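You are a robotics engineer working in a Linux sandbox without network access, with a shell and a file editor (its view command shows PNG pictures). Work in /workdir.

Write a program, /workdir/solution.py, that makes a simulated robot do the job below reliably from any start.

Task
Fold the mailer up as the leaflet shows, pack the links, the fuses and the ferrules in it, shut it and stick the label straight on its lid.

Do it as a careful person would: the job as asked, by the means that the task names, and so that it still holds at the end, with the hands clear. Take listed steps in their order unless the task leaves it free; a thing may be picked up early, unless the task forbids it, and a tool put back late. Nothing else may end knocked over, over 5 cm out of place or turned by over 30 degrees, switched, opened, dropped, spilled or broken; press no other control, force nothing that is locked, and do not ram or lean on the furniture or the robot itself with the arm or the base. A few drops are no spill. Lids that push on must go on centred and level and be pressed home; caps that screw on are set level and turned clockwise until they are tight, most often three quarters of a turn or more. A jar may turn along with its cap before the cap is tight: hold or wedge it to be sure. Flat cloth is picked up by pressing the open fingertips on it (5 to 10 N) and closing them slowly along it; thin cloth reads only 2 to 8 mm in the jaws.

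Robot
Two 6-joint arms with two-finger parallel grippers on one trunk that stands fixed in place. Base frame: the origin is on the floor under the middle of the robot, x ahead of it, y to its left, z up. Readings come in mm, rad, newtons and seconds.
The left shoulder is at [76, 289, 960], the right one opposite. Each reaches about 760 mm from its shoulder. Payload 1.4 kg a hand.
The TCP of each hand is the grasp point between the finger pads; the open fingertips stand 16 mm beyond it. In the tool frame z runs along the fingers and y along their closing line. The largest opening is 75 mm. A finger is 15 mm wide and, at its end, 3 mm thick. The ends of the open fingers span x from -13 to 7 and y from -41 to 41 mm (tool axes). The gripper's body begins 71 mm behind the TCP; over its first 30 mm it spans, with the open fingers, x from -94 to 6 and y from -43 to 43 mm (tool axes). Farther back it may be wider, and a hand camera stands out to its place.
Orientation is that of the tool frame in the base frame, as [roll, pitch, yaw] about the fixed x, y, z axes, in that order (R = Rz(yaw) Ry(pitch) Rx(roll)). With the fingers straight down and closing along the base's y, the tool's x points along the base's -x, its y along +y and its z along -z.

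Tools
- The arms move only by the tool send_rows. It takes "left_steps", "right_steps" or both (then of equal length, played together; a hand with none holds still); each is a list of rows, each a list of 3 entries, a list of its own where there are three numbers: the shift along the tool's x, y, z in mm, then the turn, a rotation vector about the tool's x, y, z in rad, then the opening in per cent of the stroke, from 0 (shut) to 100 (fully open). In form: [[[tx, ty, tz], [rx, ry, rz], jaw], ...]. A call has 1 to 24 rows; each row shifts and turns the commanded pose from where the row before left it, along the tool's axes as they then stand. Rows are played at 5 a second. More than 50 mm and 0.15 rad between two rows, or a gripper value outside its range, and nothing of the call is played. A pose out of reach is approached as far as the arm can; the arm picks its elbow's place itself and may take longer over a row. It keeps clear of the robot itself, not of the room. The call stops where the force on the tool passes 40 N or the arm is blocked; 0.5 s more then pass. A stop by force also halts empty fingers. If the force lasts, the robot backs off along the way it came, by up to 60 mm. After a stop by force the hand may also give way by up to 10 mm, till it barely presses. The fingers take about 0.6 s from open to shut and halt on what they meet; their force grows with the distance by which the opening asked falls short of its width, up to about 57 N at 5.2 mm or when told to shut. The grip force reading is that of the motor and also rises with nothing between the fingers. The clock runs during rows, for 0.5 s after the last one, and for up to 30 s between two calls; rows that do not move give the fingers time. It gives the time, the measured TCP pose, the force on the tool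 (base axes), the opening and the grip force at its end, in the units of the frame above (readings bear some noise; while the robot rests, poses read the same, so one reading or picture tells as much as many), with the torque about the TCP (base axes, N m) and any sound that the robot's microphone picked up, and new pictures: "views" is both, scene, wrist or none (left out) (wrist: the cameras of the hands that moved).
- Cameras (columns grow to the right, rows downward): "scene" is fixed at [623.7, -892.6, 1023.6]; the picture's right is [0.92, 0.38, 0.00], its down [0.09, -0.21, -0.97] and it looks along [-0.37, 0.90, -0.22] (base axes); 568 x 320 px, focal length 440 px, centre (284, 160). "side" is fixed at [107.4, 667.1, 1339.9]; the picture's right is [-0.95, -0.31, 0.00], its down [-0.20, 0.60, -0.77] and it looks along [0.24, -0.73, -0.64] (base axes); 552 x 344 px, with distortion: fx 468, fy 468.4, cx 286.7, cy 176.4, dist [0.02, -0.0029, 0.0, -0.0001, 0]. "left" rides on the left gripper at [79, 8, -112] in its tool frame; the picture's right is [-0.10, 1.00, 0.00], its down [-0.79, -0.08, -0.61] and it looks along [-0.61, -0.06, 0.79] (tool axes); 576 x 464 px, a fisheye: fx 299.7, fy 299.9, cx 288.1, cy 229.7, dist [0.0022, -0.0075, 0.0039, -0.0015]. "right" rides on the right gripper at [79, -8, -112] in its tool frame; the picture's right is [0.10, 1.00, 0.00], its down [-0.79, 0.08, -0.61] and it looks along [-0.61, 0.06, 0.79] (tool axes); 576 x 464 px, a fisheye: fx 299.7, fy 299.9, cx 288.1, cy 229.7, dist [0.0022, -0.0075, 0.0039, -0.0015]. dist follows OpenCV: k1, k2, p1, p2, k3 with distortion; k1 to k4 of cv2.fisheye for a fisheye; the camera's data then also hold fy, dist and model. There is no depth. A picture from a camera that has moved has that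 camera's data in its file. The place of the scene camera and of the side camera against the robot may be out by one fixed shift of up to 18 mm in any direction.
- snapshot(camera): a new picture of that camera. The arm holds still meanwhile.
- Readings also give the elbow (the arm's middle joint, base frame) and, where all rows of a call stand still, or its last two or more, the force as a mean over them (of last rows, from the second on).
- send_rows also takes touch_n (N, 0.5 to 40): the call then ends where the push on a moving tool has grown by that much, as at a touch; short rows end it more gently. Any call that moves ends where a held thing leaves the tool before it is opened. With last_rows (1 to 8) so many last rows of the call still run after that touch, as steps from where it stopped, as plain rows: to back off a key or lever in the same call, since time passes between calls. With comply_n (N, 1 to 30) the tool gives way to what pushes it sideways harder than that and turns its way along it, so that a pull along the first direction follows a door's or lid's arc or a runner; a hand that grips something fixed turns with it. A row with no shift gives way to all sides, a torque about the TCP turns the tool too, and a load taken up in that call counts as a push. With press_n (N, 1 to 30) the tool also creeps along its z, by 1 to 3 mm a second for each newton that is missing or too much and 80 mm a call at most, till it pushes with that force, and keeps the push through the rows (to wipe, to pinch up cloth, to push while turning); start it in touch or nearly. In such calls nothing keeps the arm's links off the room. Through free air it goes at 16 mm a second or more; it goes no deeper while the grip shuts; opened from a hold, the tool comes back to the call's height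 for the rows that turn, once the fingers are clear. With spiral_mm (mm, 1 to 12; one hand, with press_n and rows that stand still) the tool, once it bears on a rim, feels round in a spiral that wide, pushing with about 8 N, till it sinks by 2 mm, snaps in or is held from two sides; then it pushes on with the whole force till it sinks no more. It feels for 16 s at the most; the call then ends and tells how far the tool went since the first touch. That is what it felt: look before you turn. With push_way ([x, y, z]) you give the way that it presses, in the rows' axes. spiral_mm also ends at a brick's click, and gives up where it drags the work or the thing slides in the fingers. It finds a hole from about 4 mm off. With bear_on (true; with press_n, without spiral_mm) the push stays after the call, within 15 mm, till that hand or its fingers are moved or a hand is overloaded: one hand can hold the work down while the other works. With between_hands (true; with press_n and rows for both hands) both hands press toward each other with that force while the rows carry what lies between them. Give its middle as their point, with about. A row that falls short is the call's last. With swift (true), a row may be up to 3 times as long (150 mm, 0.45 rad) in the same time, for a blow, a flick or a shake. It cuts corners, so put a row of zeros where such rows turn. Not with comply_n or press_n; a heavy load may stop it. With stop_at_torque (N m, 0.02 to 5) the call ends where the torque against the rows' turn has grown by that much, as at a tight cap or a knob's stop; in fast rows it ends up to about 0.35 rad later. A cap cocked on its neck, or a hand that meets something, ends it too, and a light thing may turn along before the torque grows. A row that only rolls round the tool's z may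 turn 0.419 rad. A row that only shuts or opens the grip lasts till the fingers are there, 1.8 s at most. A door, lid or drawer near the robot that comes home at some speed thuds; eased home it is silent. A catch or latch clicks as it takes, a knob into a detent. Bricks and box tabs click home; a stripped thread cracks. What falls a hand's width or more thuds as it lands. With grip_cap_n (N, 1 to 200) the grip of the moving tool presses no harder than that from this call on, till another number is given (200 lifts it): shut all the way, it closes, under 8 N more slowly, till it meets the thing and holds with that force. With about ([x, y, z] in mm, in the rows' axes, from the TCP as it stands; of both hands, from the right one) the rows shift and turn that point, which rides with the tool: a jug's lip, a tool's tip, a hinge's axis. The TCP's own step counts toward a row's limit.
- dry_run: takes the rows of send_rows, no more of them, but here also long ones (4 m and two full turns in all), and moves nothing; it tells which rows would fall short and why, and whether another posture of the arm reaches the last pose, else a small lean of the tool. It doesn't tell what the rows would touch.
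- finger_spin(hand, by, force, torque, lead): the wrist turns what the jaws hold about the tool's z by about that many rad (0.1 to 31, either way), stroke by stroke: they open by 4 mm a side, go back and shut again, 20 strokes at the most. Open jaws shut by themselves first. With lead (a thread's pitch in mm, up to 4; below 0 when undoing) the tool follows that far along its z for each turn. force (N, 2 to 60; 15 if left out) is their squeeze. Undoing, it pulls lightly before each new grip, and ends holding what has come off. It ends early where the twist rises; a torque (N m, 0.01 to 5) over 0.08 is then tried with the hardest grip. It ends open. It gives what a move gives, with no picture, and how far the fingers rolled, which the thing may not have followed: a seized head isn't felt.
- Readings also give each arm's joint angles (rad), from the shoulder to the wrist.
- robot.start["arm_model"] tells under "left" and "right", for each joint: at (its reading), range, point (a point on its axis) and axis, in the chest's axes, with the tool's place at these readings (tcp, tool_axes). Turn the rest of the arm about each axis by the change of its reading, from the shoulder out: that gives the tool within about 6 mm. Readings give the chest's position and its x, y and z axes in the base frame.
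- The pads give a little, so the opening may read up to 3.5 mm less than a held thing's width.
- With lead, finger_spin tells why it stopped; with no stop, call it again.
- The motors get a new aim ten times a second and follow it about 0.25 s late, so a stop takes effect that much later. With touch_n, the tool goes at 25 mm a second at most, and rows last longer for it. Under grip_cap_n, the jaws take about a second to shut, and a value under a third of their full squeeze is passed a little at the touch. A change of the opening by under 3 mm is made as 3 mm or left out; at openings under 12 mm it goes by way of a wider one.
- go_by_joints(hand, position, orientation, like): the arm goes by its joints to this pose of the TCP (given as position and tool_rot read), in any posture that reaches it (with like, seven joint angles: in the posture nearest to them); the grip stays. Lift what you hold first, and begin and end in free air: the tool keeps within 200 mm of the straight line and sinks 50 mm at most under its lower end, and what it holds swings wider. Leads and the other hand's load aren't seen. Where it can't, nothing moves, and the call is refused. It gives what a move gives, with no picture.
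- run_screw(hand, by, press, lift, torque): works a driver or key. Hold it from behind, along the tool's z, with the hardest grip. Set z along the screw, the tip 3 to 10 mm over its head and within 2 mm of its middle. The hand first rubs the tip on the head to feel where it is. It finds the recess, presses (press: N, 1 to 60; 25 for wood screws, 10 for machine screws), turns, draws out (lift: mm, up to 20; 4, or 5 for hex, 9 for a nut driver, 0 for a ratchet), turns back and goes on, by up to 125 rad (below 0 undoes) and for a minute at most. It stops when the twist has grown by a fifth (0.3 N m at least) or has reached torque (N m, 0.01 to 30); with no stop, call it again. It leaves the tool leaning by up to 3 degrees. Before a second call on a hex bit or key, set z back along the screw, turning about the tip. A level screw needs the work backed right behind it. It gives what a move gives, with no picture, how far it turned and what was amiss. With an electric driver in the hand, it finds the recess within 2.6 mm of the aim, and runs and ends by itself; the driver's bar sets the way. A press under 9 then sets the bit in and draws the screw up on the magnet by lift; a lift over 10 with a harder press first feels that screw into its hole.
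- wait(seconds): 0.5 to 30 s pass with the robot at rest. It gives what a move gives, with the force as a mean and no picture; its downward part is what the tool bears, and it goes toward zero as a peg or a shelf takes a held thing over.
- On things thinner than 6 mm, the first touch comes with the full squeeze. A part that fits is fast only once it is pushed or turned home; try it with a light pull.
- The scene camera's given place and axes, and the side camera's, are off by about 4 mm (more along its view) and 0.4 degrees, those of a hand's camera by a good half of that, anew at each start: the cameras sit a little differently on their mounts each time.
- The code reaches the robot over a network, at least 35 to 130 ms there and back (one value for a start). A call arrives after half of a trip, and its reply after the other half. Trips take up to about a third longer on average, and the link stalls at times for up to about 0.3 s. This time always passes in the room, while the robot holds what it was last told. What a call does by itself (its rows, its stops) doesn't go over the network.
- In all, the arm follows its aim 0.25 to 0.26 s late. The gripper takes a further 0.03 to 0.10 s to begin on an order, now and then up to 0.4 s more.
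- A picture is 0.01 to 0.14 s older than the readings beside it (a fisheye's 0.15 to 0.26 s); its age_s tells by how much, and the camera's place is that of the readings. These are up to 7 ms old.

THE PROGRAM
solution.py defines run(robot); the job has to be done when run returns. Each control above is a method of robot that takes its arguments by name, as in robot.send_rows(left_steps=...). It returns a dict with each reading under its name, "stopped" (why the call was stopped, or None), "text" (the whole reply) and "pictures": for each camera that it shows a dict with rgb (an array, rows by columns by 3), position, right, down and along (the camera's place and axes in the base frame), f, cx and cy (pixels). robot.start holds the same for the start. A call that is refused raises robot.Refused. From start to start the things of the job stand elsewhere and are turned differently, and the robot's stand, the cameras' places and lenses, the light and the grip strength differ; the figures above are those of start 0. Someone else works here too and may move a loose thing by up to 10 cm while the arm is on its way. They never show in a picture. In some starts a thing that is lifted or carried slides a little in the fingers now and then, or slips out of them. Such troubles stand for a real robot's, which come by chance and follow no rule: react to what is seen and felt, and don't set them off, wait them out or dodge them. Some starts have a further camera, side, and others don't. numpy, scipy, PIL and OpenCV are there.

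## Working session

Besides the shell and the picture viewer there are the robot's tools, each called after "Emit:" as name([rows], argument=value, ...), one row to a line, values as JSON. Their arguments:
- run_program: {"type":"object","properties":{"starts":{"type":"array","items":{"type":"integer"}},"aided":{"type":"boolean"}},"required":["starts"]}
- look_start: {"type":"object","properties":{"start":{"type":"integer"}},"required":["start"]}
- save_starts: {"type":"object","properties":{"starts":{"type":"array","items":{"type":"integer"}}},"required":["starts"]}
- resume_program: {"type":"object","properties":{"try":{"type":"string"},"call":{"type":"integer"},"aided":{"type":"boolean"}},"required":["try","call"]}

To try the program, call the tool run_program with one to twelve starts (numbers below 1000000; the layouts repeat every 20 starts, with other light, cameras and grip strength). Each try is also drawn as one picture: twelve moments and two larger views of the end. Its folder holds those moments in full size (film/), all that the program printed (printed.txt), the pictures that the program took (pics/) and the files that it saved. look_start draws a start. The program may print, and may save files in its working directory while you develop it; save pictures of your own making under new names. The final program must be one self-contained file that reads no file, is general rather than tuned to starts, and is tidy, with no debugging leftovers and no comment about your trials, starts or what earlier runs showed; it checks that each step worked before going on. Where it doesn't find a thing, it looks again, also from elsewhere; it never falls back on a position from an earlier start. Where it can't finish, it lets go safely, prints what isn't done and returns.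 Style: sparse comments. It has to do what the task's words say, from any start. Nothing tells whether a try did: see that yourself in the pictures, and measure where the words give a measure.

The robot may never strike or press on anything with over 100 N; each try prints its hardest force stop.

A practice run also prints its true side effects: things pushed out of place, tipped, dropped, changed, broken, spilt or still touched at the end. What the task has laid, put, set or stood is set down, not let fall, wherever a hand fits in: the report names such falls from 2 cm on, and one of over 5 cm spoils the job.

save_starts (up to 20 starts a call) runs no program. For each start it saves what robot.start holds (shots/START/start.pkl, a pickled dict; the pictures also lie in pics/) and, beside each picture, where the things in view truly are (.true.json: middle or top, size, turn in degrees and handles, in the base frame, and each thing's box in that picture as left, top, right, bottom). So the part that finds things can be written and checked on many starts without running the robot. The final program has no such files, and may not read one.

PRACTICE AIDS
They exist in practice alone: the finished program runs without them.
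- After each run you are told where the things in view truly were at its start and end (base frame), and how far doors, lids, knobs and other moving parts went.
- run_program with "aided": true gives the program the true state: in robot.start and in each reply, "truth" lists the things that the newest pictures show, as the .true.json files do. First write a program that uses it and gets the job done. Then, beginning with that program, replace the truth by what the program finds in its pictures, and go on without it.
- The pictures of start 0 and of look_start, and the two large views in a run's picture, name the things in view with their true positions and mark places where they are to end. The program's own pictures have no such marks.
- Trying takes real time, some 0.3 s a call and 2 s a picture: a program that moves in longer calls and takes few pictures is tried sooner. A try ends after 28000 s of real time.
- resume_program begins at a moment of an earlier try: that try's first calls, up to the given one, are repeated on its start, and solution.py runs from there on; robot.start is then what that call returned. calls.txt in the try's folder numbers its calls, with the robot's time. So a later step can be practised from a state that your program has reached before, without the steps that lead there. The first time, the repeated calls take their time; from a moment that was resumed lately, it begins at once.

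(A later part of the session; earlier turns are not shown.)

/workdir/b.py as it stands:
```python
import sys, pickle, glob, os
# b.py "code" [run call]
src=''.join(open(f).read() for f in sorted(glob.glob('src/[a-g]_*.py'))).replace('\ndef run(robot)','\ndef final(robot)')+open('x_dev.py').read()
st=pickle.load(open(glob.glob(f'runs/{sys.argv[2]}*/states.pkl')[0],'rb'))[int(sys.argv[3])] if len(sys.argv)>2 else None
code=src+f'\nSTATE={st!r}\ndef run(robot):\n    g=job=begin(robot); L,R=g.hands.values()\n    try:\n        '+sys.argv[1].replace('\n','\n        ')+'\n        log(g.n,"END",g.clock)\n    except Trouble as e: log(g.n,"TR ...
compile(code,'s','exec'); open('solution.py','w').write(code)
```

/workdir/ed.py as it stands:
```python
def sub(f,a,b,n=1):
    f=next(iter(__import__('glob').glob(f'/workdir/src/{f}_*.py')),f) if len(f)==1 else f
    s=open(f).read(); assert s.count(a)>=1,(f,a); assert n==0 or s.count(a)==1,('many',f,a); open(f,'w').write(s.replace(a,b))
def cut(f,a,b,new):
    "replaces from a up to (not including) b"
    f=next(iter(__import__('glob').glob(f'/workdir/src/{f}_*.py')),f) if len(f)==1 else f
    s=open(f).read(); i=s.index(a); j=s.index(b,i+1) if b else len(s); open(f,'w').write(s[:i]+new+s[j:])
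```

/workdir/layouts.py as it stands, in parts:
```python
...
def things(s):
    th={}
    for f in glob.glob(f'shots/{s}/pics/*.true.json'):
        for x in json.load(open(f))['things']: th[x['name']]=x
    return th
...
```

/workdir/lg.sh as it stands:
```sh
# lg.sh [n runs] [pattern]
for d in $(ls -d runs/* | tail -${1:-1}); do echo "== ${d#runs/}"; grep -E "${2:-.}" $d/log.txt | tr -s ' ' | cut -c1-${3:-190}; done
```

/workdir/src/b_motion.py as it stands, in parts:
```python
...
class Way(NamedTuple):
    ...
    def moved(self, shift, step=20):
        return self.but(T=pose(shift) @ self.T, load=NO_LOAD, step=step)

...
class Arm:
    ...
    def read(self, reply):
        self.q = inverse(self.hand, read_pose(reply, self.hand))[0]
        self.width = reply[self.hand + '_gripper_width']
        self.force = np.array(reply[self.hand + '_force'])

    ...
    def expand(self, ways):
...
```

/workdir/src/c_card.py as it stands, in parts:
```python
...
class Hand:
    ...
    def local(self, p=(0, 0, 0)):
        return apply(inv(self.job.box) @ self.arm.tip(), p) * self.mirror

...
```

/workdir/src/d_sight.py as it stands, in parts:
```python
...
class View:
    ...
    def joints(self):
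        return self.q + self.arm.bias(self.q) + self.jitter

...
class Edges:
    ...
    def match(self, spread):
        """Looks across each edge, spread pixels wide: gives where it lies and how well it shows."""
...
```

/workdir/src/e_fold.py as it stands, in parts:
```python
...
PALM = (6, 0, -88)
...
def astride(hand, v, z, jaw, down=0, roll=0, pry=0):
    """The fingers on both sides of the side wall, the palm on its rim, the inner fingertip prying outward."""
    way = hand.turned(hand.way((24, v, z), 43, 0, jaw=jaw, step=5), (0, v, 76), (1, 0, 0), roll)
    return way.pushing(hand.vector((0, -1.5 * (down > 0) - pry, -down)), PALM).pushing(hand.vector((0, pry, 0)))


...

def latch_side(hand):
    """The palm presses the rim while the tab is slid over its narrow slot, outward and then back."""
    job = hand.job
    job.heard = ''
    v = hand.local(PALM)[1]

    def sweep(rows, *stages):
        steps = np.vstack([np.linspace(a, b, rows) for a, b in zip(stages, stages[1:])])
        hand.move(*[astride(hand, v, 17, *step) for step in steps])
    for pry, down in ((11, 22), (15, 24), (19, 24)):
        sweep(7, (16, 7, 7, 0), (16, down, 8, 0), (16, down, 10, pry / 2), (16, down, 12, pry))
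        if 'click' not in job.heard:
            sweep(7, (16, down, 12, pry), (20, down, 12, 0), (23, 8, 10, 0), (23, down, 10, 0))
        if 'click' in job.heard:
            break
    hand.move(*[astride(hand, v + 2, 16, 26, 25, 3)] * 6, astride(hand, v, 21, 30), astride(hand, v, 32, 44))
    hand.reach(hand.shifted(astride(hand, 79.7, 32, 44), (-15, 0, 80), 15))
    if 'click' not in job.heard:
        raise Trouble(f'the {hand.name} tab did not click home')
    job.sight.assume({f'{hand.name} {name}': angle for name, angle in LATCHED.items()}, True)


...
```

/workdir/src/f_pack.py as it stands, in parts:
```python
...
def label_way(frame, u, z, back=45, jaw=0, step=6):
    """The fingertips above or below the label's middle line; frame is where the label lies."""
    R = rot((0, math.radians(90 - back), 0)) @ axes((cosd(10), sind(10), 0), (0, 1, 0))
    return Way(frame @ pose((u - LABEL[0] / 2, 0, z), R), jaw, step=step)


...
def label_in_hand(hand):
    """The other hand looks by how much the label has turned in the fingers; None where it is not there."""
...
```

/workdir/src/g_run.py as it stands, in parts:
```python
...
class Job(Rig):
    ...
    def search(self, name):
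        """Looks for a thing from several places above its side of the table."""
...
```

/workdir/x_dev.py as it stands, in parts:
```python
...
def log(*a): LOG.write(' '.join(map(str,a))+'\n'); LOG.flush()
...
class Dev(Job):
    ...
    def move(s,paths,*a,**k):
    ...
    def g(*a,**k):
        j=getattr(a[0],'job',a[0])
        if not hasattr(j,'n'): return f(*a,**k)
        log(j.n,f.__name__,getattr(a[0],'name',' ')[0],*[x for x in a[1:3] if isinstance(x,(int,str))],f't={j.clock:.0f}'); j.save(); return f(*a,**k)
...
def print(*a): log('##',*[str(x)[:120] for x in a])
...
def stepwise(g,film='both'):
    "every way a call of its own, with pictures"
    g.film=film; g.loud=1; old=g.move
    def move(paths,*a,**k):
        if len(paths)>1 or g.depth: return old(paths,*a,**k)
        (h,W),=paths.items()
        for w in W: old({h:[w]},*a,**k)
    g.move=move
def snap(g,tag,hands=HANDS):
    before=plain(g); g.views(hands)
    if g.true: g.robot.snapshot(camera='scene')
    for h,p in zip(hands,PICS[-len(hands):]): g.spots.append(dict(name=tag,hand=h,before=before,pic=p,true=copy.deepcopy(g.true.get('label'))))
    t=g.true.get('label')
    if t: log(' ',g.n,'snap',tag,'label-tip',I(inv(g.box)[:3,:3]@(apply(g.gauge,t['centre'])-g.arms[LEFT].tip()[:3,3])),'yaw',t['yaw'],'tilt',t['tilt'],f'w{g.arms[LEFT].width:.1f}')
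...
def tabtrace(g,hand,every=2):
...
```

Emit:
resume_program(try="119_start71", call=183, aided=true)

```text
start 71: the program ran to its end; ended at 415 s after 49 calls; force stops 0; side effects: mb box front is still touched; picture: runs/121_start71/film.png
truly, at the start (base frame, mm): mailer middle [290.0, -90.0, 721.0], turned -73.0 degrees; links middle [505.0, -209.0, 737.0], turned -1.0 degrees; mailer inside top [294.0, -89.0, 723.0], turned -73.0 degrees; fuses middle [503.0, -286.0, 737.0], turned -1.0 degrees; ferrules middle [501.0, -364.0, 737.0], turned -1.0 degrees; label middle [378.0, 376.0, 795.0], turned -90.0 degrees; mailer left wall top middle [245.0, 61.0, 721.0], turned to -0.0 degrees (shut 90.0, open 0.0); mailer left outer wall middle [256.0, 24.0, 721.0], turned to -0.0 degrees (shut 90.0, open 0.0); mailer left inner wall middle [234.0, 97.0, 721.0], turned to -0.0 degrees (shut 90.0, open 0.0); mailer left back ear middle [343.0, 33.0, 721.0], turned to 0.0 degrees (shut 90.0, open 0.0); mailer left front ear middle [179.0, -17.0, 721.0], turned to -0.0 degrees (shut 90.0, open 0.0); mailer right wall top middle [336.0, -242.0, 721.0], turned to -0.0 degrees (shut 90.0, open 0.0); mailer right outer wall middle [324.0, -204.0, 721.0], turned to -0.0 degrees (shut 90.0, open 0.0); mailer right inner wall middle [347.0, -278.0, 721.0], turned to -0.0 degrees (shut 90.0, open 0.0); mailer right back ear middle [402.0, -164.0, 721.0], turned to 0.0 degrees (shut 90.0, open 0.0); mailer left lid wing middle [426.0, 53.0, 721.0], turned to 0.0 degrees (shut 90.0, open 0.0)
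truly, at the end (base frame, mm): mailer middle [382.0, 5.0, 722.0], turned -90.0 degrees; links middle [505.0, -209.0, 737.0], turned -1.0 degrees; mailer inside top [386.0, 5.0, 723.0], turned -90.0 degrees; fuses middle [503.0, -286.0, 737.0], turned -1.0 degrees; ferrules middle [501.0, -364.0, 737.0], turned -1.0 degrees; label middle [378.0, 376.0, 795.0], turned -90.0 degrees; mailer front wall middle [331.0, 4.0, 757.0], turned to 90.7 degrees (shut 90.0, open 0.0); mailer right wall top middle [383.0, -76.0, 792.0], turned to 93.7 degrees (shut 90.0, open 0.0); mailer left front ear middle [325.0, 106.0, 756.0], turned to -14.6 degrees (shut 90.0, open 0.0); mailer right lid wing middle [439.0, -93.0, 842.0], turned to -4.2 degrees (shut 90.0, open 0.0); mailer right inner wall middle [383.0, -72.0, 757.0], turned to 85.7 degrees (shut 90.0, open 0.0); mailer right outer wall middle [383.0, -79.0, 757.0], turned to 89.6 degrees (shut 90.0, open 0.0); mailer right front ear middle [354.0, -76.0, 755.0], turned to 89.5 degrees (shut 90.0, open 0.0); mailer right back ear middle [412.0, -75.0, 756.0], turned to 89.4 degrees (shut 90.0, open 0.0); mailer lid middle [437.0, 5.0, 842.0], turned to -0.1 degrees (shut 90.0, open 0.0); mailer left outer wall middle [382.0, 124.0, 722.0], turned to 0.3 degrees (shut 90.0, open 0.0)
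truly, parts that move: mailer left wall top turns from 90 (shut) to 0 (open) degrees: -0 at the start, -0 to -0 on the way, -0 at the end; mailer left outer wall turns from 90 (shut) to 0 (open) degrees: -0 at the start, -0 to 0.3 on the way, 0.3 at the end; mailer left inner wall turns from 90 (shut) to 0 (open) degrees: -0 at the start, -0 to -0 on the way, -0 at the end; mailer left back ear turns from 90 (shut) to 0 (open) degrees: 0 at the start, 0 to 0 on the way, 0 at the end; mailer left front ear turns from 90 (shut) to 0 (open) degrees: -0 at the start, -14.6 to -0 on the way, -14.6 at the end; mailer right wall top turns from 90 (shut) to 0 (open) degrees: -0 at the start, -0 to 93.7 on the way, 93.7 at the end; mailer right outer wall turns from 90 (shut) to 0 (open) degrees: -0 at the start, -0 to 90.4 on the way, 89.6 at the end; mailer right inner wall turns from 90 (shut) to 0 (open) degrees: -0 at the start, -0 to 124.8 on the way, 85.7 at the end
```

```bash
cd /workdir; cat runs/121_start71/log.txt | tr -s ' ' | cut -c1-100
```

```text
183 latch_side r t=346
 ! 184 stopped in row 1 (right hand): the held thing left the tool; the commanded pose is now the me
186 o90.3 t62 i115 foot v73.5 z5.3 tip 24,80,21 palm -41,74,81 w15.8 F -2,-2,14 
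187 o90.3 t69 i109 foot v73.9 z4.6 tip 23,81,20 palm -42,73,79 w16.5 F -2,-2,24 
188 o90.4 t69 i109 foot v73.9 z4.6 tip 23,81,20 palm -42,73,79 w16.7 F -3,-4,26 
189 o90.4 t69 i109 foot v74.0 z4.5 tip 23,82,20 palm -42,73,79 w16.9 F -2,-2,25 
190 o90.4 t69 i109 foot v74.1 z4.5 tip 23,83,19 palm -42,73,79 w17.6 F -2,-4,25 
191 o90.4 t69 i109 foot v74.2 z4.5 tip 23,84,20 palm -42,73,79 w18.0 F -3,-3,25 
192 o90.4 t69 i109 foot v74.5 z4.5 tip 23,85,20 palm -42,73,79 w18.3 F -2,-1,26 
193 o90.4 t69 i110 foot v74.9 z4.5 tip 23,84,20 palm -42,72,79 w18.7 F 0,-1,25 
194 o90.4 t70 i105 foot v70.2 z4.7 tip 24,81,20 palm -41,70,78 w21.6 F -3,-3,25 
195 o89.9 t70 i106 foot v71.5 z4.7 tip 24,81,20 palm -41,70,79 w21.1 F -2,1,21 
196 o89.7 t71 i105 foot v71.4 z4.6 tip 24,79,21 palm -41,70,79 w22.4 F 0,0,11 
197 o89.7 t71 i105 foot v71.3 z4.7 tip 25,79,21 palm -40,70,80 w22.2 F -1,1,8 
198 o89.7 t71 i105 foot v71.2 z4.6 tip 24,79,20 palm -41,71,79 w22.2 F -1,2,14 
199 o89.7 t71 i104 foot v71.3 z4.6 tip 23,78,20 palm -42,70,79 w22.4 F 0,0,20 
200 o90.4 t69 i107 foot v71.4 z4.7 tip 24,78,21 palm -41,72,80 w16.3 F -1,-1,11 
201 o90.4 t69 i106 foot v71.4 z4.7 tip 23,79,19 palm -42,72,79 w16.5 F -1,-3,20 
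202 o90.4 t69 i106 foot v71.6 z4.6 tip 22,80,19 palm -42,72,79 w17.4 F -1,-3,25 
203 o90.4 t69 i107 foot v71.8 z4.6 tip 22,81,19 palm -42,72,78 w17.8 F -3,-4,26 
204 o90.4 t69 i107 foot v72.2 z4.6 tip 23,83,19 palm -42,73,78 w18.0 F -2,-3,26 
205 o90.4 t69 i108 foot v72.9 z4.6 tip 23,85,19 palm -41,73,78 w18.5 F -2,-3,26 
206 o90.4 t69 i108 foot v73.6 z4.5 tip 22,87,18 palm -42,74,77 w18.5 F -2,-2,26 
207 o90.4 t69 i109 foot v74.1 z4.5 tip 21,85,18 palm -43,73,77 w18.5 F -1,-2,26 
208 o89.9 t70 i109 foot v75.1 z4.5 tip 22,84,18 palm -42,71,77 w18.9 F -2,3,25 
209 o89.9 t70 i109 foot v75.1 z4.5 tip 23,82,20 palm -42,70,78 w19.1 F 0,1,22 
210 o89.9 t70 i109 foot v75.1 z4.5 tip 26,78,21 palm -40,69,79 w22.0 F 0,2,10 
211 o89.9 t69 i109 foot v75.0 z4.6 tip 26,77,22 palm -40,69,80 w22.0 F 1,1,6 
212 o89.9 t70 i109 foot v74.8 z4.6 tip 25,77,21 palm -40,69,79 w22.2 F 1,2,13 
213 o89.9 t70 i109 foot v74.8 z4.5 tip 23,77,20 palm -42,69,79 w22.2 F 2,0,19 
214 o90.3 t69 i110 foot v74.8 z4.6 tip 25,79,21 palm -40,71,80 w16.5 F 0,0,11 
215 o90.2 t69 i109 foot v74.7 z4.5 tip 24,79,20 palm -41,71,79 w16.5 F 1,-2,20 
216 o89.9 t70 i108 foot v74.7 z4.5 tip 23,82,19 palm -41,72,79 w16.7 F -1,-1,24 
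217 o89.9 t70 i109 foot v75.3 z4.5 tip 24,83,20 palm -41,73,78 w16.1 F -2,0,26 
218 o90.3 t69 i110 foot v75.3 z4.6 tip 23,87,19 palm -41,74,77 w16.5 F -3,1,26 
219 o90.3 t69 i110 foot v75.4 z4.6 tip 23,89,18 palm -42,75,76 w17.2 F -2,1,26 
220 o90.3 t74 i106 foot v76.6 z4.0 tip 24,90,19 palm -41,75,76 w17.2 F -3,4,25 
221 o90.3 t77 i104 foot v76.6 z3.7 tip 24,89,19 palm -41,74,76 w17.4 F -1,2,23 
 ! 222 heard: click
222 o89.7 t82 i98 foot v75.6 z3.2 tip 25,86,18 palm -41,72,75 w20.7 F -2,1,24 
223 o89.7 t82 i98 foot v75.4 z3.1 tip 26,82,20 palm -41,70,77 w20.7 F -1,2,22 
224 o89.7 t82 i97 foot v75.4 z3.1 tip 26,79,21 palm -40,69,78 w20.5 F 1,2,10 
225 o89.7 t82 i97 foot v75.6 z3.0 tip 27,77,21 palm -39,69,79 w23.5 F 0,1,8 
226 o89.7 t83 i96 foot v75.5 z3.0 tip 26,77,20 palm -40,69,78 w23.5 F 1,2,13 
227 o89.6 t87 i93 foot v76.2 z2.5 tip 24,78,18 palm -41,70,76 w23.5 F -1,1,20 
228 o89.5 t94 i86 foot v75.5 z1.7 tip 22,75,16 palm -43,73,75 w26.4 F 2,4,20 
229 o89.5 t94 i86 foot v75.5 z1.7 tip 22,75,16 palm -43,73,75 w26.4 F 1,4,21 
230 o89.6 t94 i86 foot v75.5 z1.7 tip 20,74,29 palm -43,76,90 w44.2 F -1,0,-1 
232 o89.6 t94 i86 foot v75.5 z1.7 tip 8,77,113 palm -57,78,174 w44.2 F 0,1,-2 
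232 END 415.2
```

```bash
cd /workdir; python3 - <<'E'
import glob,re
for f in sorted(glob.glob('runs/11[369]*/log.txt')):
    L=open(f).read().split('\n'); o=[]
    for i,l in enumerate(L):
        m=re.match(r'(\d+) latch_side (\w)',l)
        if m:
            n=int(m.group(1)); ev=''
            for k in L[i+1:i+8]:
                if not k.startswith('  !'): break
                ev+=f" {'C' if 'click' in k else 'h'}{int(k.split()[1])-n}"
            e=[re.search(r'\| e(\S+)',x).group(1) for x in L[i-4:i] if '| e' in x][-1:]
            o.append(f'{m.group(2)}{ev} e{e}')
    print(f[5:16],*o,sep=' | ')
E
```

```text
113_start22 | r C2 e['0,-1,0'] | l C2 e['0,-1,-1']
113_start29 | r C2 e['0,0,0'] | l h1 C4 e['-1,-1,-1']
113_start37 | r C2 e['-2,-1,0'] | l C2 e['-2,0,-1']
116_start40 | r C1 e['2,4,0'] | l h1 C4 e['4,5,1']
116_start41 | r C1 e['5,1,-1'] | l C1 e['5,2,-1']
116_start44 | r h6 C9 e['-7,-4,0'] | l C1 e['-5,-5,-1']
116_start45 | r h3 h5 C7 e['-3,1,0'] | l C2 e['-2,3,0']
116_start47 | r C1 e['-3,-2,1'] | l h1 C3 e['0,0,0']
116_start50 | r C1 e['-1,-2,0'] | l C1 e['-2,-2,0']
119_start63 | r C1 e['-2,5,0'] | l C1 e['-3,4,0']
119_start64 | r C2 e['-5,-5,0'] | l C3 h3 e['-5,-5,0']
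119_start66 | r C5 e['5,0,1'] | l C1 e['6,0,0']
119_start68 | r C1 e['2,4,1'] | l C1 e['1,5,1']
119_start71 | r h1 h5 e['-3,6,1']
119_start72 | r h3 h7 e['-7,-1,0']
119_start73 | r h1 C3 e['3,0,0'] | l C1 e['0,0,-1']
119_start74 | r h3 C6 e['3,-4,-1'] | l C1 e['3,-5,-2']
119_start75
119_start76 | r C2 e['0,4,0'] | l C2 e['-1,4,0']
119_start78 | r h1 h5 e['-4,7,1']
119_start79 | r C1 e['-3,-2,0'] | l C2 e['-1,-1,0']
```

```bash
cd /workdir; cat > /tmp/c.txt <<'E'
g.fix=0; tabtrace(g,R,3); hand=R; v=hand.local(PALM)[1]
def sweep(rows,*stages):
    steps=np.vstack([np.linspace(a,b,rows) for a,b in zip(stages,stages[1:])]); log(stages); hand.move(*[astride(hand,v,17,*s) for s in steps])
sweep(3,(16,7,7,0),(16,24,8,0),(16,24,10,6),(16,24,12,11))
sweep(3,(16,24,12,11),(16,20,12,11),(16,16,12,11),(16,12,12,11),(16,8,12,11),(16,16,12,11),(16,25,12,11))
sweep(3,(16,25,12,11),(16,25,12,5),(16,25,10,0),(16,25,7,0))
E
python3 b.py "$(cat /tmp/c.txt)" 119_start71 183
```

```text
(no output)
```

Emit:
resume_program(try="119_start71", call=183, aided=true)

```text
start 71: the program ran to its end; ended at 369 s after 16 calls; force stops 0; side effects: mb box front is still touched; mb box right side is still touched; mb box right roll is still touched; picture: runs/122_start71/film.png
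truly, at the start (base frame, mm): mailer middle [290.0, -90.0, 721.0], turned -73.0 degrees; links middle [505.0, -209.0, 737.0], turned -1.0 degrees; mailer inside top [294.0, -89.0, 723.0], turned -73.0 degrees; fuses middle [503.0, -286.0, 737.0], turned -1.0 degrees; ferrules middle [501.0, -364.0, 737.0], turned -1.0 degrees; label middle [378.0, 376.0, 795.0], turned -90.0 degrees; mailer left wall top middle [245.0, 61.0, 721.0], turned to -0.0 degrees (shut 90.0, open 0.0); mailer left outer wall middle [256.0, 24.0, 721.0], turned to -0.0 degrees (shut 90.0, open 0.0); mailer left inner wall middle [234.0, 97.0, 721.0], turned to -0.0 degrees (shut 90.0, open 0.0); mailer left back ear middle [343.0, 33.0, 721.0], turned to 0.0 degrees (shut 90.0, open 0.0); mailer left front ear middle [179.0, -17.0, 721.0], turned to -0.0 degrees (shut 90.0, open 0.0); mailer right wall top middle [336.0, -242.0, 721.0], turned to -0.0 degrees (shut 90.0, open 0.0); mailer right outer wall middle [324.0, -204.0, 721.0], turned to -0.0 degrees (shut 90.0, open 0.0); mailer right inner wall middle [347.0, -278.0, 721.0], turned to -0.0 degrees (shut 90.0, open 0.0); mailer right back ear middle [402.0, -164.0, 721.0], turned to 0.0 degrees (shut 90.0, open 0.0); mailer left lid wing middle [426.0, 53.0, 721.0], turned to 0.0 degrees (shut 90.0, open 0.0)
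truly, at the end (base frame, mm): mailer middle [384.0, 3.0, 721.0], turned -90.0 degrees; links middle [505.0, -209.0, 737.0], turned -1.0 degrees; mailer inside top [388.0, 3.0, 723.0], turned -90.0 degrees; fuses middle [503.0, -286.0, 737.0], turned -1.0 degrees; ferrules middle [501.0, -364.0, 737.0], turned -1.0 degrees; label middle [378.0, 376.0, 795.0], turned -90.0 degrees; mailer right inner wall middle [383.0, -73.0, 757.0], turned to 85.5 degrees (shut 90.0, open 0.0); mailer right outer wall middle [383.0, -80.0, 757.0], turned to 89.7 degrees (shut 90.0, open 0.0); mailer right back ear middle [413.0, -77.0, 756.0], turned to 89.9 degrees (shut 90.0, open 0.0); mailer right front ear middle [355.0, -76.0, 755.0], turned to 90.0 degrees (shut 90.0, open 0.0); mailer right wall top middle [383.0, -77.0, 792.0], turned to 94.9 degrees (shut 90.0, open 0.0); mailer front wall middle [332.0, 4.0, 757.0], turned to 90.2 degrees (shut 90.0, open 0.0); mailer left front ear middle [327.0, 106.0, 756.0], turned to -14.6 degrees (shut 90.0, open 0.0); mailer back wall middle [436.0, 3.0, 757.0], turned to 88.7 degrees (shut 90.0, open 0.0); mailer right lid wing middle [439.0, -95.0, 842.0], turned to -4.2 degrees (shut 90.0, open 0.0); mailer left outer wall middle [384.0, 122.0, 722.0], turned to 0.4 degrees (shut 90.0, open 0.0)
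truly, parts that move: mailer left wall top turns from 90 (shut) to 0 (open) degrees: -0 at the start, -0 to -0 on the way, -0 at the end; mailer left outer wall turns from 90 (shut) to 0 (open) degrees: -0 at the start, -0 to 0.5 on the way, 0.4 at the end; mailer left inner wall turns from 90 (shut) to 0 (open) degrees: -0 at the start, -0 to -0 on the way, -0 at the end; mailer left back ear turns from 90 (shut) to 0 (open) degrees: 0 at the start, 0 to 0 on the way, 0 at the end; mailer left front ear turns from 90 (shut) to 0 (open) degrees: -0 at the start, -14.6 to -0 on the way, -14.6 at the end; mailer right wall top turns from 90 (shut) to 0 (open) degrees: -0 at the start, -0 to 94.9 on the way, 94.9 at the end; mailer right outer wall turns from 90 (shut) to 0 (open) degrees: -0 at the start, -0 to 90.4 on the way, 89.7 at the end; mailer right inner wall turns from 90 (shut) to 0 (open) degrees: -0 at the start, -0 to 124.8 on the way, 85.5 at the end
```

```bash
cd /workdir; ./lg.sh 1 . 100
```

```text
== 122_start71
((16, 7, 7, 0), (16, 24, 8, 0), (16, 24, 10, 6), (16, 24, 12, 11))
 ! 184 stopped in row 1 (right hand): the held thing left the tool; the commanded pose is now the me
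186 o90.3 t69 i108 foot v73.9 z4.6 tip 22,81,19 palm -42,73,79 w16.5 F -2,-4,28 
187 o90.4 t69 i109 foot v74.0 z4.5 tip 22,83,18 palm -42,73,78 w17.8 F -1,-3,26 
188 o90.4 t69 i109 foot v74.1 z4.5 tip 22,86,17 palm -43,74,76 w18.5 F -2,-2,27 
((16, 24, 12, 11), (16, 20, 12, 11), (16, 16, 12, 11), (16, 12, 12, 11), (16, 8, 12, 11), (16, 16, 1
189 o90.4 t69 i110 foot v74.7 z4.6 tip 24,86,20 palm -41,73,79 w18.3 F -1,0,23 
190 o90.4 t69 i110 foot v74.9 z4.5 tip 25,85,21 palm -40,73,79 w18.0 F -1,-1,20 
191 o90.4 t69 i110 foot v75.1 z4.6 tip 25,85,21 palm -40,73,79 w18.0 F -1,-2,16 
192 o90.3 t72 i108 foot v76.6 z4.2 tip 26,85,22 palm -39,73,80 w16.9 F -2,2,12 
193 o90.3 t78 i103 foot v76.6 z3.6 tip 25,86,21 palm -40,73,78 w17.4 F -1,0,19 
 ! 194 heard: click
194 o90.3 t81 i99 foot v76.6 z3.1 tip 22,89,18 palm -43,75,76 w17.4 F -3,-1,26 
((16, 25, 12, 11), (16, 25, 12, 5), (16, 25, 10, 0), (16, 25, 7, 0))
195 o90.3 t86 i94 foot v76.6 z2.6 tip 23,86,18 palm -42,72,76 w17.6 F -2,-1,24 
 ! 196 stopped in row 3 (right hand): the held thing left the tool; the commanded pose is now the me
198 o89.9 t93 i87 foot v76.1 z1.7 tip 24,82,19 palm -41,72,77 w15.6 F 2,2,7 box384,3,0,0
199 o89.7 t95 i86 foot v76.7 z1.5 tip 20,83,15 palm -44,76,75 w15.6 F 2,2,18 
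199 END 369.0
```

```bash
cd /workdir; python3 - <<'E'
from ed import *
cut('e','def latch_side','    hand.move(*[astride(hand, v + 2','''def latch_side(hand):
    """The tab is pried outward over its narrow slot while the palm's pressure on the rim rises, eases and rises."""
    job = hand.job
    job.heard = ''
    v = hand.local(PALM)[1]
    for pry in (11, 14, 18, 9, 16):
        sweeps = (((16, 7, 7, 0), (16, 22, 8, 0), (16, 22, 10, pry / 2), (16, 22, 12, pry)),
                  ((16, 22, 12, pry), (16, 13, 12, pry), (16, 6, 12, pry), (16, 25, 12, pry), (16, 25, 12, pry / 2)),
                  ((16, 25, 12, pry / 2), (20, 24, 12, 0), (23, 8, 10, 0), (23, 24, 10, 0)))
        for stages in sweeps:
            if 'click' not in job.heard:
                hand.move(*[astride(hand, v, 17, *step) for a, b in zip(stages, stages[1:]) for step in np.linspace(a, b, 7)])
''')
E
tr -s ' ' < runs/119_start75/log.txt | cut -c1-230 | head -90
```

```text
14 surveyed box354,-14,20,0 gauge 0,0,0,0,0,0 li-1,-1 fu-1,-1 fe1,-1 la0,0
14 drag t=15
 17 look | e-2,0,0
 22 look box357,-46,10,0 links@107,-251,16,12,0 fuses@124,-328,16,12,0 ferrules@141,-404,16,12,0 | e-2,0,0
 26 look box355,-56,8,0 links@118,-242,16,16,0 | e-1,0,0
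 30 look | e-2,1,0
31 crease_walls l t=43
 35 look | e-1,0,-1
 44 look LbackE=23 | e-1,0,0 LbackE+1(24)
 49 look | e-1,0,0
 61 look box357,-60,7,0 front=26 LbackE=44 | e-3,3,1 front+0(35)? LbackE-0(9)
 65 look | e-3,2,1
 73 look back=28 LbackE=26 | e0,1,0 back-0(81)? LbackE+0(15)
74 raise_back_wall l t=116
 85 look box343,-60,12,0 back=80 LbackE=3 Rwing=-4 | e-1,1,1 back-0(27)? LbackE-0(32) RbackE+0(18)
86 drag t=152
 89 look | e-3,0,0
 94 look box373,-59,2,0 | e-2,1,0
 98 look box380,-57,0,0 | e-2,0,0
 102 look | e-3,1,0
103 raise_front_wall l t=167
 106 look | e-2,0,0
 119 look front=88 back=77 LfrontE=-13 RfrontE=-13 | e0,1,0 front-1(62)? LfrontE+1(12) RfrontE+1(15)
120 grip_front_wall l t=211
 123 look | e-1,1,0
126 slide l t=220
128 fold_ear r 1 True t=223
 135 look box385,-57,0,0 back=70 RbackE=92 | e-3,1,0 RbackE-1(16)
136 fold_ear r -1 False t=245
 142 look RfrontE=99 | e-1,1,1 RfrontE-6(9)
143 trim_back_wall r t=268
 148 look back=80 | e-2,2,0 back-0(163)
 154 look | e-2,1,0 back-0(168)
 160 look Rwing=2 | e-1,2,0 back+0(172)
 166 look | e-1,2,0 back+0(172)
## Trying again: the back wall stands at 81 degrees
167 withdraw l t=308
169 withdraw r t=316
 177 look | e1,2,0 RfrontE-0(33) RbackE-0(37)? Router+0(97) Rinner+0(67)
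178 grip_front_wall l t=325
 181 look | e0,1,0
184 slide l t=335
 187 look box380,-57,-1,0 | e0,1,1
190 fold_ear r 1 True t=343
190 fold_ear r -1 False t=343
190 trim_back_wall r t=343
 195 look | e-2,2,0 back-0(164)
 201 look | e-3,2,0 back-0(164)
 207 look | e-2,2,0 back-0(169)
 213 look | e-2,2,0 back-0(171)
## Trying again: the back wall stands at 80 degrees
214 withdraw l t=379
216 withdraw r t=387
 224 look | e1,1,0 RfrontE-0(27) RbackE+0(37)? Router+1(106)? Rinner+0(75)
225 grip_front_wall l t=396
 228 look | e0,1,0
231 slide l t=406
233 fold_ear r 1 True t=410
233 fold_ear r -1 False t=410
233 trim_back_wall r t=410
 238 look box383,-56,-1,0 | e-2,2,0 back-0(167)
 244 look | e-2,2,0 back-0(164)
 250 look | e-3,2,0 back-0(163)
 256 look | e-1,2,0 back-0(171)
## Trying again: the back wall stands at 80 degrees
257 withdraw l t=446
259 withdraw r t=455
 267 look | e1,1,0 RfrontE-0(32) RbackE-1(42) Router+1(103) Rinner+0(71)
268 grip_front_wall l t=464
 271 look | e0,1,0
274 slide l t=474
276 fold_ear r 1 True t=478
276 fold_ear r -1 False t=478
276 trim_back_wall r t=478
 281 look front=91 | e-3,2,1 back-1(158)
 287 look | e-3,2,0 back-1(160)
 293 look | e-2,2,1 back-0(168)
 299 look Rwing=4 | e-2,2,0 back-0(167)
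300 TROUBLE the back wall stands at 80 degrees
```

View /workdir/runs/119_start75/film.png

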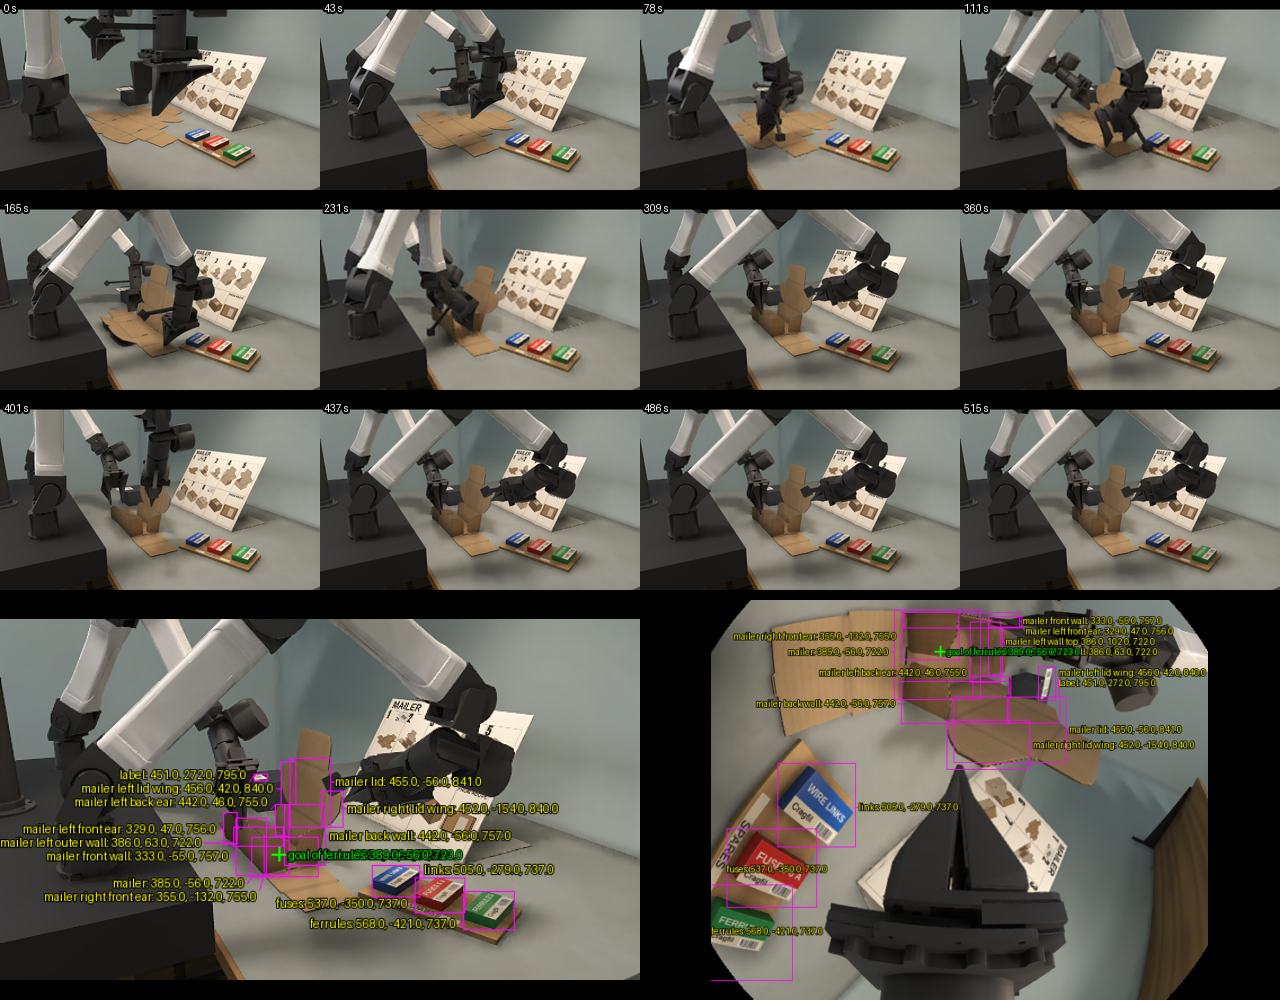

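```bash
cd /workdir; for f in runs/11[369]*/log.txt; do echo ${f:5:11} $(grep -B1 -A3 ' raise_back_wall' $f | grep -oE 'box[0-9,-]+|back=[0-9]+' | head -4) '|' $(grep -B12 ' raise_back_wall' $f | grep -oE 'box[0-9,-]+'| tail -1) '|' $(grep -A3 ' raise_front_wall' $f | grep -oE 'box[0-9,-]+|front=[0-9]+' | head -3) '|' $(sed -n '/trim_back/,/stand_side/p' $f | grep -oE 'back=[0-9]+'); done; sed -n '/ pack r links/,/grip_lid/p' runs/119_start66/log.txt | tr -s ' ' | cut -c1-200;  sed -n '/peel_label/,$p' runs/119_start73/log.txt | tr -s ' ' | cut -c1-200 | head -30
```

```text
113_start22 back=26 box309,-37,7,0 back=91 | box308,-34,8,0 | front=89 | back=91 back=86
113_start29 back=28 box360,-69,9,0 back=156 | box363,-68,9,0 | box372,-69,1,0 box372,-66,2,0 front=88 | back=84
113_start37 back=28 box356,0,10,0 back=92 | box363,-2,8,0 | front=89 | back=91 back=84 back=88
116_start40 back=28 back=89 | box302,18,5,0 | front=89 | back=89
116_start41 back=29 back=91 | box308,3,7,0 | front=89 | back=88
116_start44 back=27 box370,4,12,0 back=156 | box375,3,10,0 | front=89 | back=88
116_start45 back=28 box346,15,11,0 back=92 | box353,15,8,0 | box383,18,0,0 front=89 | back=88
116_start47 back=30 back=92 | box371,-7,7,0 | front=89 | back=91 back=84 back=88
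116_start50 box328,-2,8,0 back=28 back=92 | box328,-2,8,0 | front=89 | back=91 back=84 back=88
119_start63 back=28 box299,46,6,0 back=90 | box307,44,3,0 | front=89 | back=86
119_start64 box377,4,11,0 back=29 box371,5,13,0 back=156 | box377,4,11,0 | box383,7,4,0 front=89 | back=88
119_start66 back=28 back=91 | box306,63,7,1 | front=90 | back=91 back=83 back=88
119_start68 back=28 back=91 | box308,-3,7,0 | front=89 | back=91 back=84 back=88
119_start71 back=29 back=152 | box310,2,7,0 | front=88 | back=90 back=84 back=89
119_start72 back=28 box377,5,7,0 back=97 | box381,5,6,0 | box387,6,2,0 front=89 | back=88
119_start73 back=28 back=104 | box318,4,11,0 | front=91 | back=91 back=84 back=88
119_start74 back=27 box358,4,9,0 back=100 | box361,3,8,0 | box365,11,2,0 front=90 | back=89
119_start75 back=28 box343,-60,12,0 back=80 | box357,-60,7,0 | front=88 | back=80
119_start76 back=28 back=103 | box329,-4,6,1 | front=89 | back=92 back=84 back=88
119_start78 back=29 back=100 | box368,-2,7,0 | front=90 | back=90 back=85 back=91 back=84 back=87
119_start79 back=28 back=91 | box309,40,11,0 | front=91 | back=90 back=82 back=87
263 pack r links t=524
 266 spot links 6,2,0,0 
 268 spot links 6,1,0,1 
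 ! 271 stopped in row 7 (right hand): the held thing left the tool; the commanded pose is now the measured one
## Trying again: stopped in row 7 (right hand): the held thing left the tool; the commanded pose is now the measured one
271 withdraw l t=538
274 withdraw r t=542
 283 look | e6,1,0
284 lies_inside r links t=553
 287 look | e5,2,0
288 pack r links t=557
 291 spot links 7,3,0,0 
 293 spot links 6,3,0,1 
 299 look links@-6,0,94,-1,0 | e5,2,0
304 lies_inside r links t=585
 307 look links@4,0,10,0,0 | e6,2,0
308 lies_inside r fuses t=586
 311 look | e6,2,0
312 pack r fuses t=588
 315 spot fuses 6,1,0,1 
 317 spot fuses 6,2,0,1 
 323 look fuses@-3,0,94,-2,1 | e6,2,0
 ! 327 heard: crack
328 lies_inside r fuses t=615
 331 look fuses@6,1,26,1,0 | e6,2,0
332 lies_inside r ferrules t=616
 335 look | e7,2,0
336 pack r ferrules t=617
 339 spot ferrules 7,1,0,1 
 341 spot ferrules 6,3,0,0 
 347 look ferrules@0,-2,94,0,1 | e6,2,0
352 lies_inside r ferrules t=645
 355 look ferrules@6,1,42,1,0 | e6,2,0
358 grip_front_wall r t=651
 361 look | e6,1,0 FIT0.28
364 slide r t=660
 367 look box376,-1,0,0 | e6,0,1 FIT0.25
371 grip_lid l t=672
412 peel_label l t=774
 414 spot label 3,1,0,1 
 416 spot label -1,2,0,1 
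 423 look label@105,363,74,-128,0 | e1,0,0 Rtop+7 Rinner-7
## Trying again: the label is not in the fingers
424 withdraw l t=797
427 withdraw r t=806
 435 look | e0,0,0 Rtop+7 Rinner-7
437 peel_label l t=817
 439 spot label 1,1,0,0 
 ! 441 left hand (row 5: joint 6 at its end (1 is at the shoulder); short by 14.0 mm and 0.105 rad)
 ! 442 left hand (row 1: joint 6 at its end (1 is at the shoulder); short by 19.0 mm and 0.14 rad)
 ! 443 left hand (row 1: joint 6 at its end (1 is at the shoulder); short by 20.0 mm and 0.14 rad)
 444 spot label 3,1,0,0 
 ! 445 left hand (row 1: joint 6 at its end (1 is at the shoulder); short by 15.0 mm and 0.07 rad)
 ! 446 left hand (row 1: joint 6 at its end (1 is at the shoulder); short by 27.0 mm and 0.122 rad)
## Trying again: left hand out of reach, approached as far as the arm can: row 1 (row 1: joint 6 at its end (1 is at the shoulder); short
446 withdraw l t=828
 ! 448 left hand (row 3: joint 6 at its end (1 is at the shoulder); short by 10.0 mm and 0.017 rad)
 ! 449 left hand (row 1: joint 6 at its end (1 is at the shoulder); short by 9.0 mm and 0.017 rad)
451 withdraw r t=835
 460 look | e0,1,0 Rtop+7 Rinner-7
462 peel_label l t=845
 ! 463 left hand (row 11: joint 6 at its end (1 is at the shoulder); short by 7.0 mm and 0.035 rad)
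 ! 464 left hand (row 1: joint 6 at its end (1 is at the shoulder); short by 22.0 mm and 0.122 rad)
 ! 465 left hand (row 1: joint 6 at its end (1 is at the shoulder); short by 25.0 mm and 0.14 rad)
## Trying again: left hand out of reach, approached as far as the arm can: row 1 (row 1: joint 6 at its end (1 is at the shoulder); short
465 withdraw l t=850
 ! 467 left hand (row 2: joint 6 at its end (1 is at the shoulder); short by 11.0 mm and 0.0 rad)
 ! 468 left hand (row 1: joint 6 at its end (1 is at the shoulder); short by 10.0 mm and 0.017 rad)
```

```bash
cd /workdir; sed -n 413,424p runs/119_start73/calls.txt; sed -n 320,329p runs/119_start66/calls.txt; cat > /tmp/c.txt <<'E'
g.fix=0; stepwise(g); frame=g.things['label']; hand=L
def at(frame, u, z, jaw=0, step=5):
    room = [back for back in (45, 41, 37) if hand.arm.joints(label_way(frame, -30, 0, back))[1] > 0.08]
    way = label_way(frame, u, z, max(room, default=33), jaw, step)
    return way.moved(way.T[:3, 1] * jaw / 2, step)
snap(g,'shut')
hand.move(at(frame, 19, 20), at(frame, 21, 35), at(frame, 22, 60), at(frame, 12, 95, step=12))
log(label_in_hand(L))
E
python3 b.py "$(cat /tmp/c.txt)" 119_start73 418
```

```text
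413 777.3 s send_rows
414 777.4 s snapshot
415 780.2 s send_rows
416 780.4 s snapshot
417 782.6 s send_rows
418 786.0 s send_rows
419 790.0 s send_rows
420 795.5 s send_rows
421 797.0 s send_rows
422 797.1 s snapshot
423 797.2 s snapshot
424 797.5 s snapshot
320 605.8 s send_rows
321 606.8 s send_rows
322 607.0 s snapshot
323 607.3 s snapshot
324 607.6 s snapshot
325 609.6 s send_rows
326 611.1 s send_rows
327 613.1 s send_rows
328 614.9 s send_rows
329 615.8 s send_rows
```

Emit:
resume_program(try="119_start73", call=418, aided=true)

```text
start 73: the program ran to its end; ended at 800 s after 12 calls; force stops 0; side effects: none; picture: runs/123_start73/film.png
truly, at the start (base frame, mm): mailer middle [317.0, -21.0, 721.0], turned -69.0 degrees; links middle [535.0, -149.0, 737.0], turned -1.0 degrees; mailer inside top [321.0, -20.0, 723.0], turned -69.0 degrees; fuses middle [533.0, -227.0, 737.0], turned -1.0 degrees; ferrules middle [532.0, -305.0, 737.0], turned -1.0 degrees; label middle [434.0, 360.0, 795.0], turned -89.0 degrees; mailer left outer wall middle [273.0, 89.0, 721.0], turned to -0.0 degrees (shut 90.0, open 0.0); mailer left wall top middle [259.0, 125.0, 721.0], turned to -0.0 degrees (shut 90.0, open 0.0); mailer left front ear middle [200.0, 43.0, 721.0], turned to -0.0 degrees (shut 90.0, open 0.0); mailer left inner wall middle [245.0, 161.0, 721.0], turned to -0.0 degrees (shut 90.0, open 0.0); mailer left back ear middle [359.0, 105.0, 721.0], turned to 0.0 degrees (shut 90.0, open 0.0); mailer front wall middle [236.0, -53.0, 721.0], turned to 0.0 degrees (shut 90.0, open 0.0); mailer back wall middle [398.0, 11.0, 721.0], turned to -0.0 degrees (shut 90.0, open 0.0); mailer left lid wing middle [441.0, 133.0,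 721.0], turned to 0.0 degrees (shut 90.0, open 0.0); mailer lid middle [478.0, 42.0, 721.0], turned to -0.0 degrees (shut 90.0, open 0.0); mailer right front ear middle [275.0, -148.0, 721.0], turned to -0.0 degrees (shut 90.0, open 0.0)
truly, at the end (base frame, mm): mailer middle [391.0, -4.0, 721.0], turned -90.0 degrees; links middle [398.0, -5.0, 731.0], turned 2.0 degrees; mailer inside top [395.0, -4.0, 723.0], turned -90.0 degrees; fuses middle [399.0, -4.0, 747.0], turned 1.0 degrees; ferrules middle [394.0, -3.0, 763.0], turned 2.0 degrees; label middle [496.0, 359.0, 795.0], turned -128.0 degrees; mailer lid middle [391.0, -4.0, 790.0], turned to 91.5 degrees (shut 90.0, open 0.0); mailer right wall top middle [392.0, -84.0, 793.0], turned to 84.9 degrees (shut 90.0, open 0.0); mailer right lid wing middle [394.0, -74.0, 764.0], turned to 94.0 degrees (shut 90.0, open 0.0); mailer tuck flap middle [342.0, -4.0, 756.0], turned to 88.1 degrees (shut 90.0, open 0.0); mailer front wall middle [339.0, -4.0, 757.0], turned to 89.3 degrees (shut 90.0, open 0.0); mailer right inner wall middle [392.0, -80.0, 758.0], turned to 94.5 degrees (shut 90.0, open 0.0); mailer left wall top middle [391.0, 77.0, 792.0], turned to 94.2 degrees (shut 90.0, open 0.0); mailer right front ear middle [363.0, -84.0, 756.0], turned to 89.5 degrees (shut 90.0, open 0.0); mailer right outer wall middle [392.0, -87.0, 757.0], turned to 89.6 degrees (shut 90.0, open 0.0); mailer back wall middle [442.0, -3.0, 757.0], turned to 91.1 degrees (shut 90.0, open 0.0)
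truly, parts that move: mailer left outer wall turns from 90 (shut) to 0 (open) degrees: -0 at the start, -0 to 90.5 on the way, 89.6 at the end; mailer left wall top turns from 90 (shut) to 0 (open) degrees: -0 at the start, -0.7 to 94.4 on the way, 94.2 at the end; mailer left front ear turns from 90 (shut) to 0 (open) degrees: -0 at the start, -49.1 to 166.2 on the way, 89.5 at the end; mailer left inner wall turns from 90 (shut) to 0 (open) degrees: -0 at the start, -0 to 125.1 on the way, 85.2 at the end; mailer left back ear turns from 90 (shut) to 0 (open) degrees: 0 at the start, -53.8 to 164.9 on the way, 89.5 at the end; mailer front wall turns from 90 (shut) to 0 (open) degrees: 0 at the start, 0 to 154.5 on the way, 89.3 at the end; mailer back wall turns from 90 (shut) to 0 (open) degrees: -0 at the start, -1.2 to 155.5 on the way, 91.1 at the end; mailer left lid wing turns from 90 (shut) to 0 (open) degrees: 0 at the start, -0.1 to 149.9 on the way, 89.2 at the end
```

```bash
cd /workdir; ./lg.sh 1 . 150; python3 -c "
import cv2,numpy as np,glob
F=sorted(glob.glob('runs/123_start73/pics/*_left.png'))[1:]; print(F)
ims=[cv2.resize(cv2.imread(f)[20:260,180:420],None,fx=1.4,fy=1.4,interpolation=2) for f in F[:5]]
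cv2.imwrite('v/a.png',np.hstack(ims))
"
```

```text
== 123_start73
 421 snap shut label-tip 80,-5,-15 yaw -128.0 tilt 0 w0.0
 422 run l e3,0,6 F2,0,-1 w0 label@105,363,74,-128,0
 423 run l e1,1,4 F0,-1,-2 w0 
 424 run l e2,1,4 F1,0,-2 w0 
 425 run l e0,2,4 F0,1,-1 w0 
 427 label_in_hand l e0,0,2 F-2,6,0 w0 r e0,2,-1 F-4,-2,-1 w0 
 429 look | e2,0,0 Rtop+7 Rinner-7
None
430 END 799.5
['runs/123_start73/pics/471_left.png', 'runs/123_start73/pics/472_left.png', 'runs/123_start73/pics/473_left.png', 'runs/123_start73/pics/474_left.png', 'runs/123_start73/pics/475_left.png', 'runs/123_start73/pics/476_left.png', 'runs/123_start73/pics/477_left.png']
```

View /workdir/v/a.png

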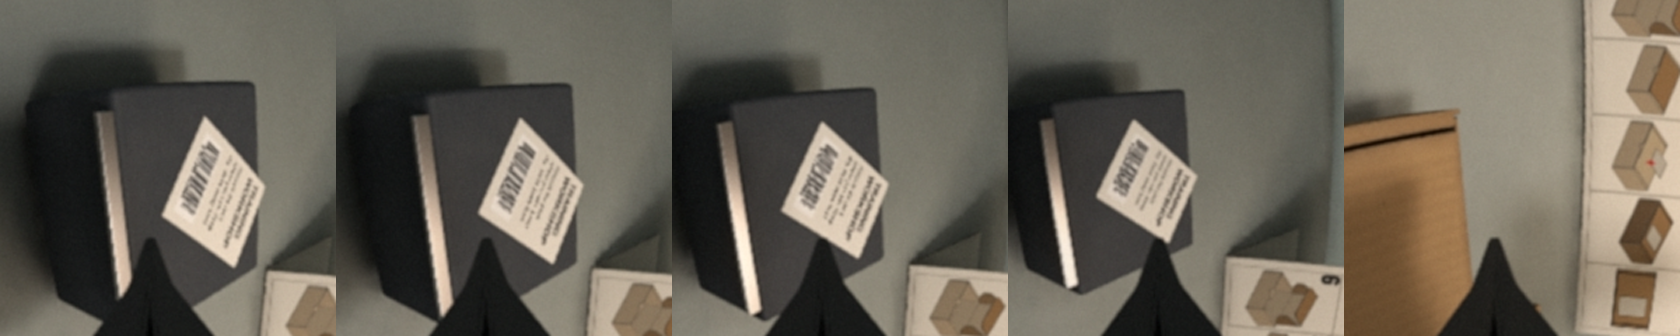

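```bash
cd /workdir; cat > /tmp/c.txt <<'E'
g.fix=0; stepwise(g); frame=g.things['label']; hand=L
def at(frame, u, z, jaw=0, step=5):
    room = [back for back in (45, 41, 37) if hand.arm.joints(label_way(frame, -30, 0, back))[1] > 0.08]
    way = label_way(frame, u, z, max(room, default=33), jaw, step)
    return way.moved(way.T[:3, 1] * jaw / 2, step)
log([len(L.arm.expand([w])) for w in [at(frame, 6, -10, 28)]])
hand.move(at(frame, 6, -10, 28), at(frame, 8.5, -4.5, 24), at(frame, 11, 1, 20), at(frame, 14, 5, 17), at(frame, 17, 9, 14), at(frame, 18, 9), at(frame, 18, 9), grip_cap_n=200)
hand.move(at(frame, 19, 20))
E
python3 b.py "$(cat /tmp/c.txt)" 119_start73 417
```

```text
(no output)
```

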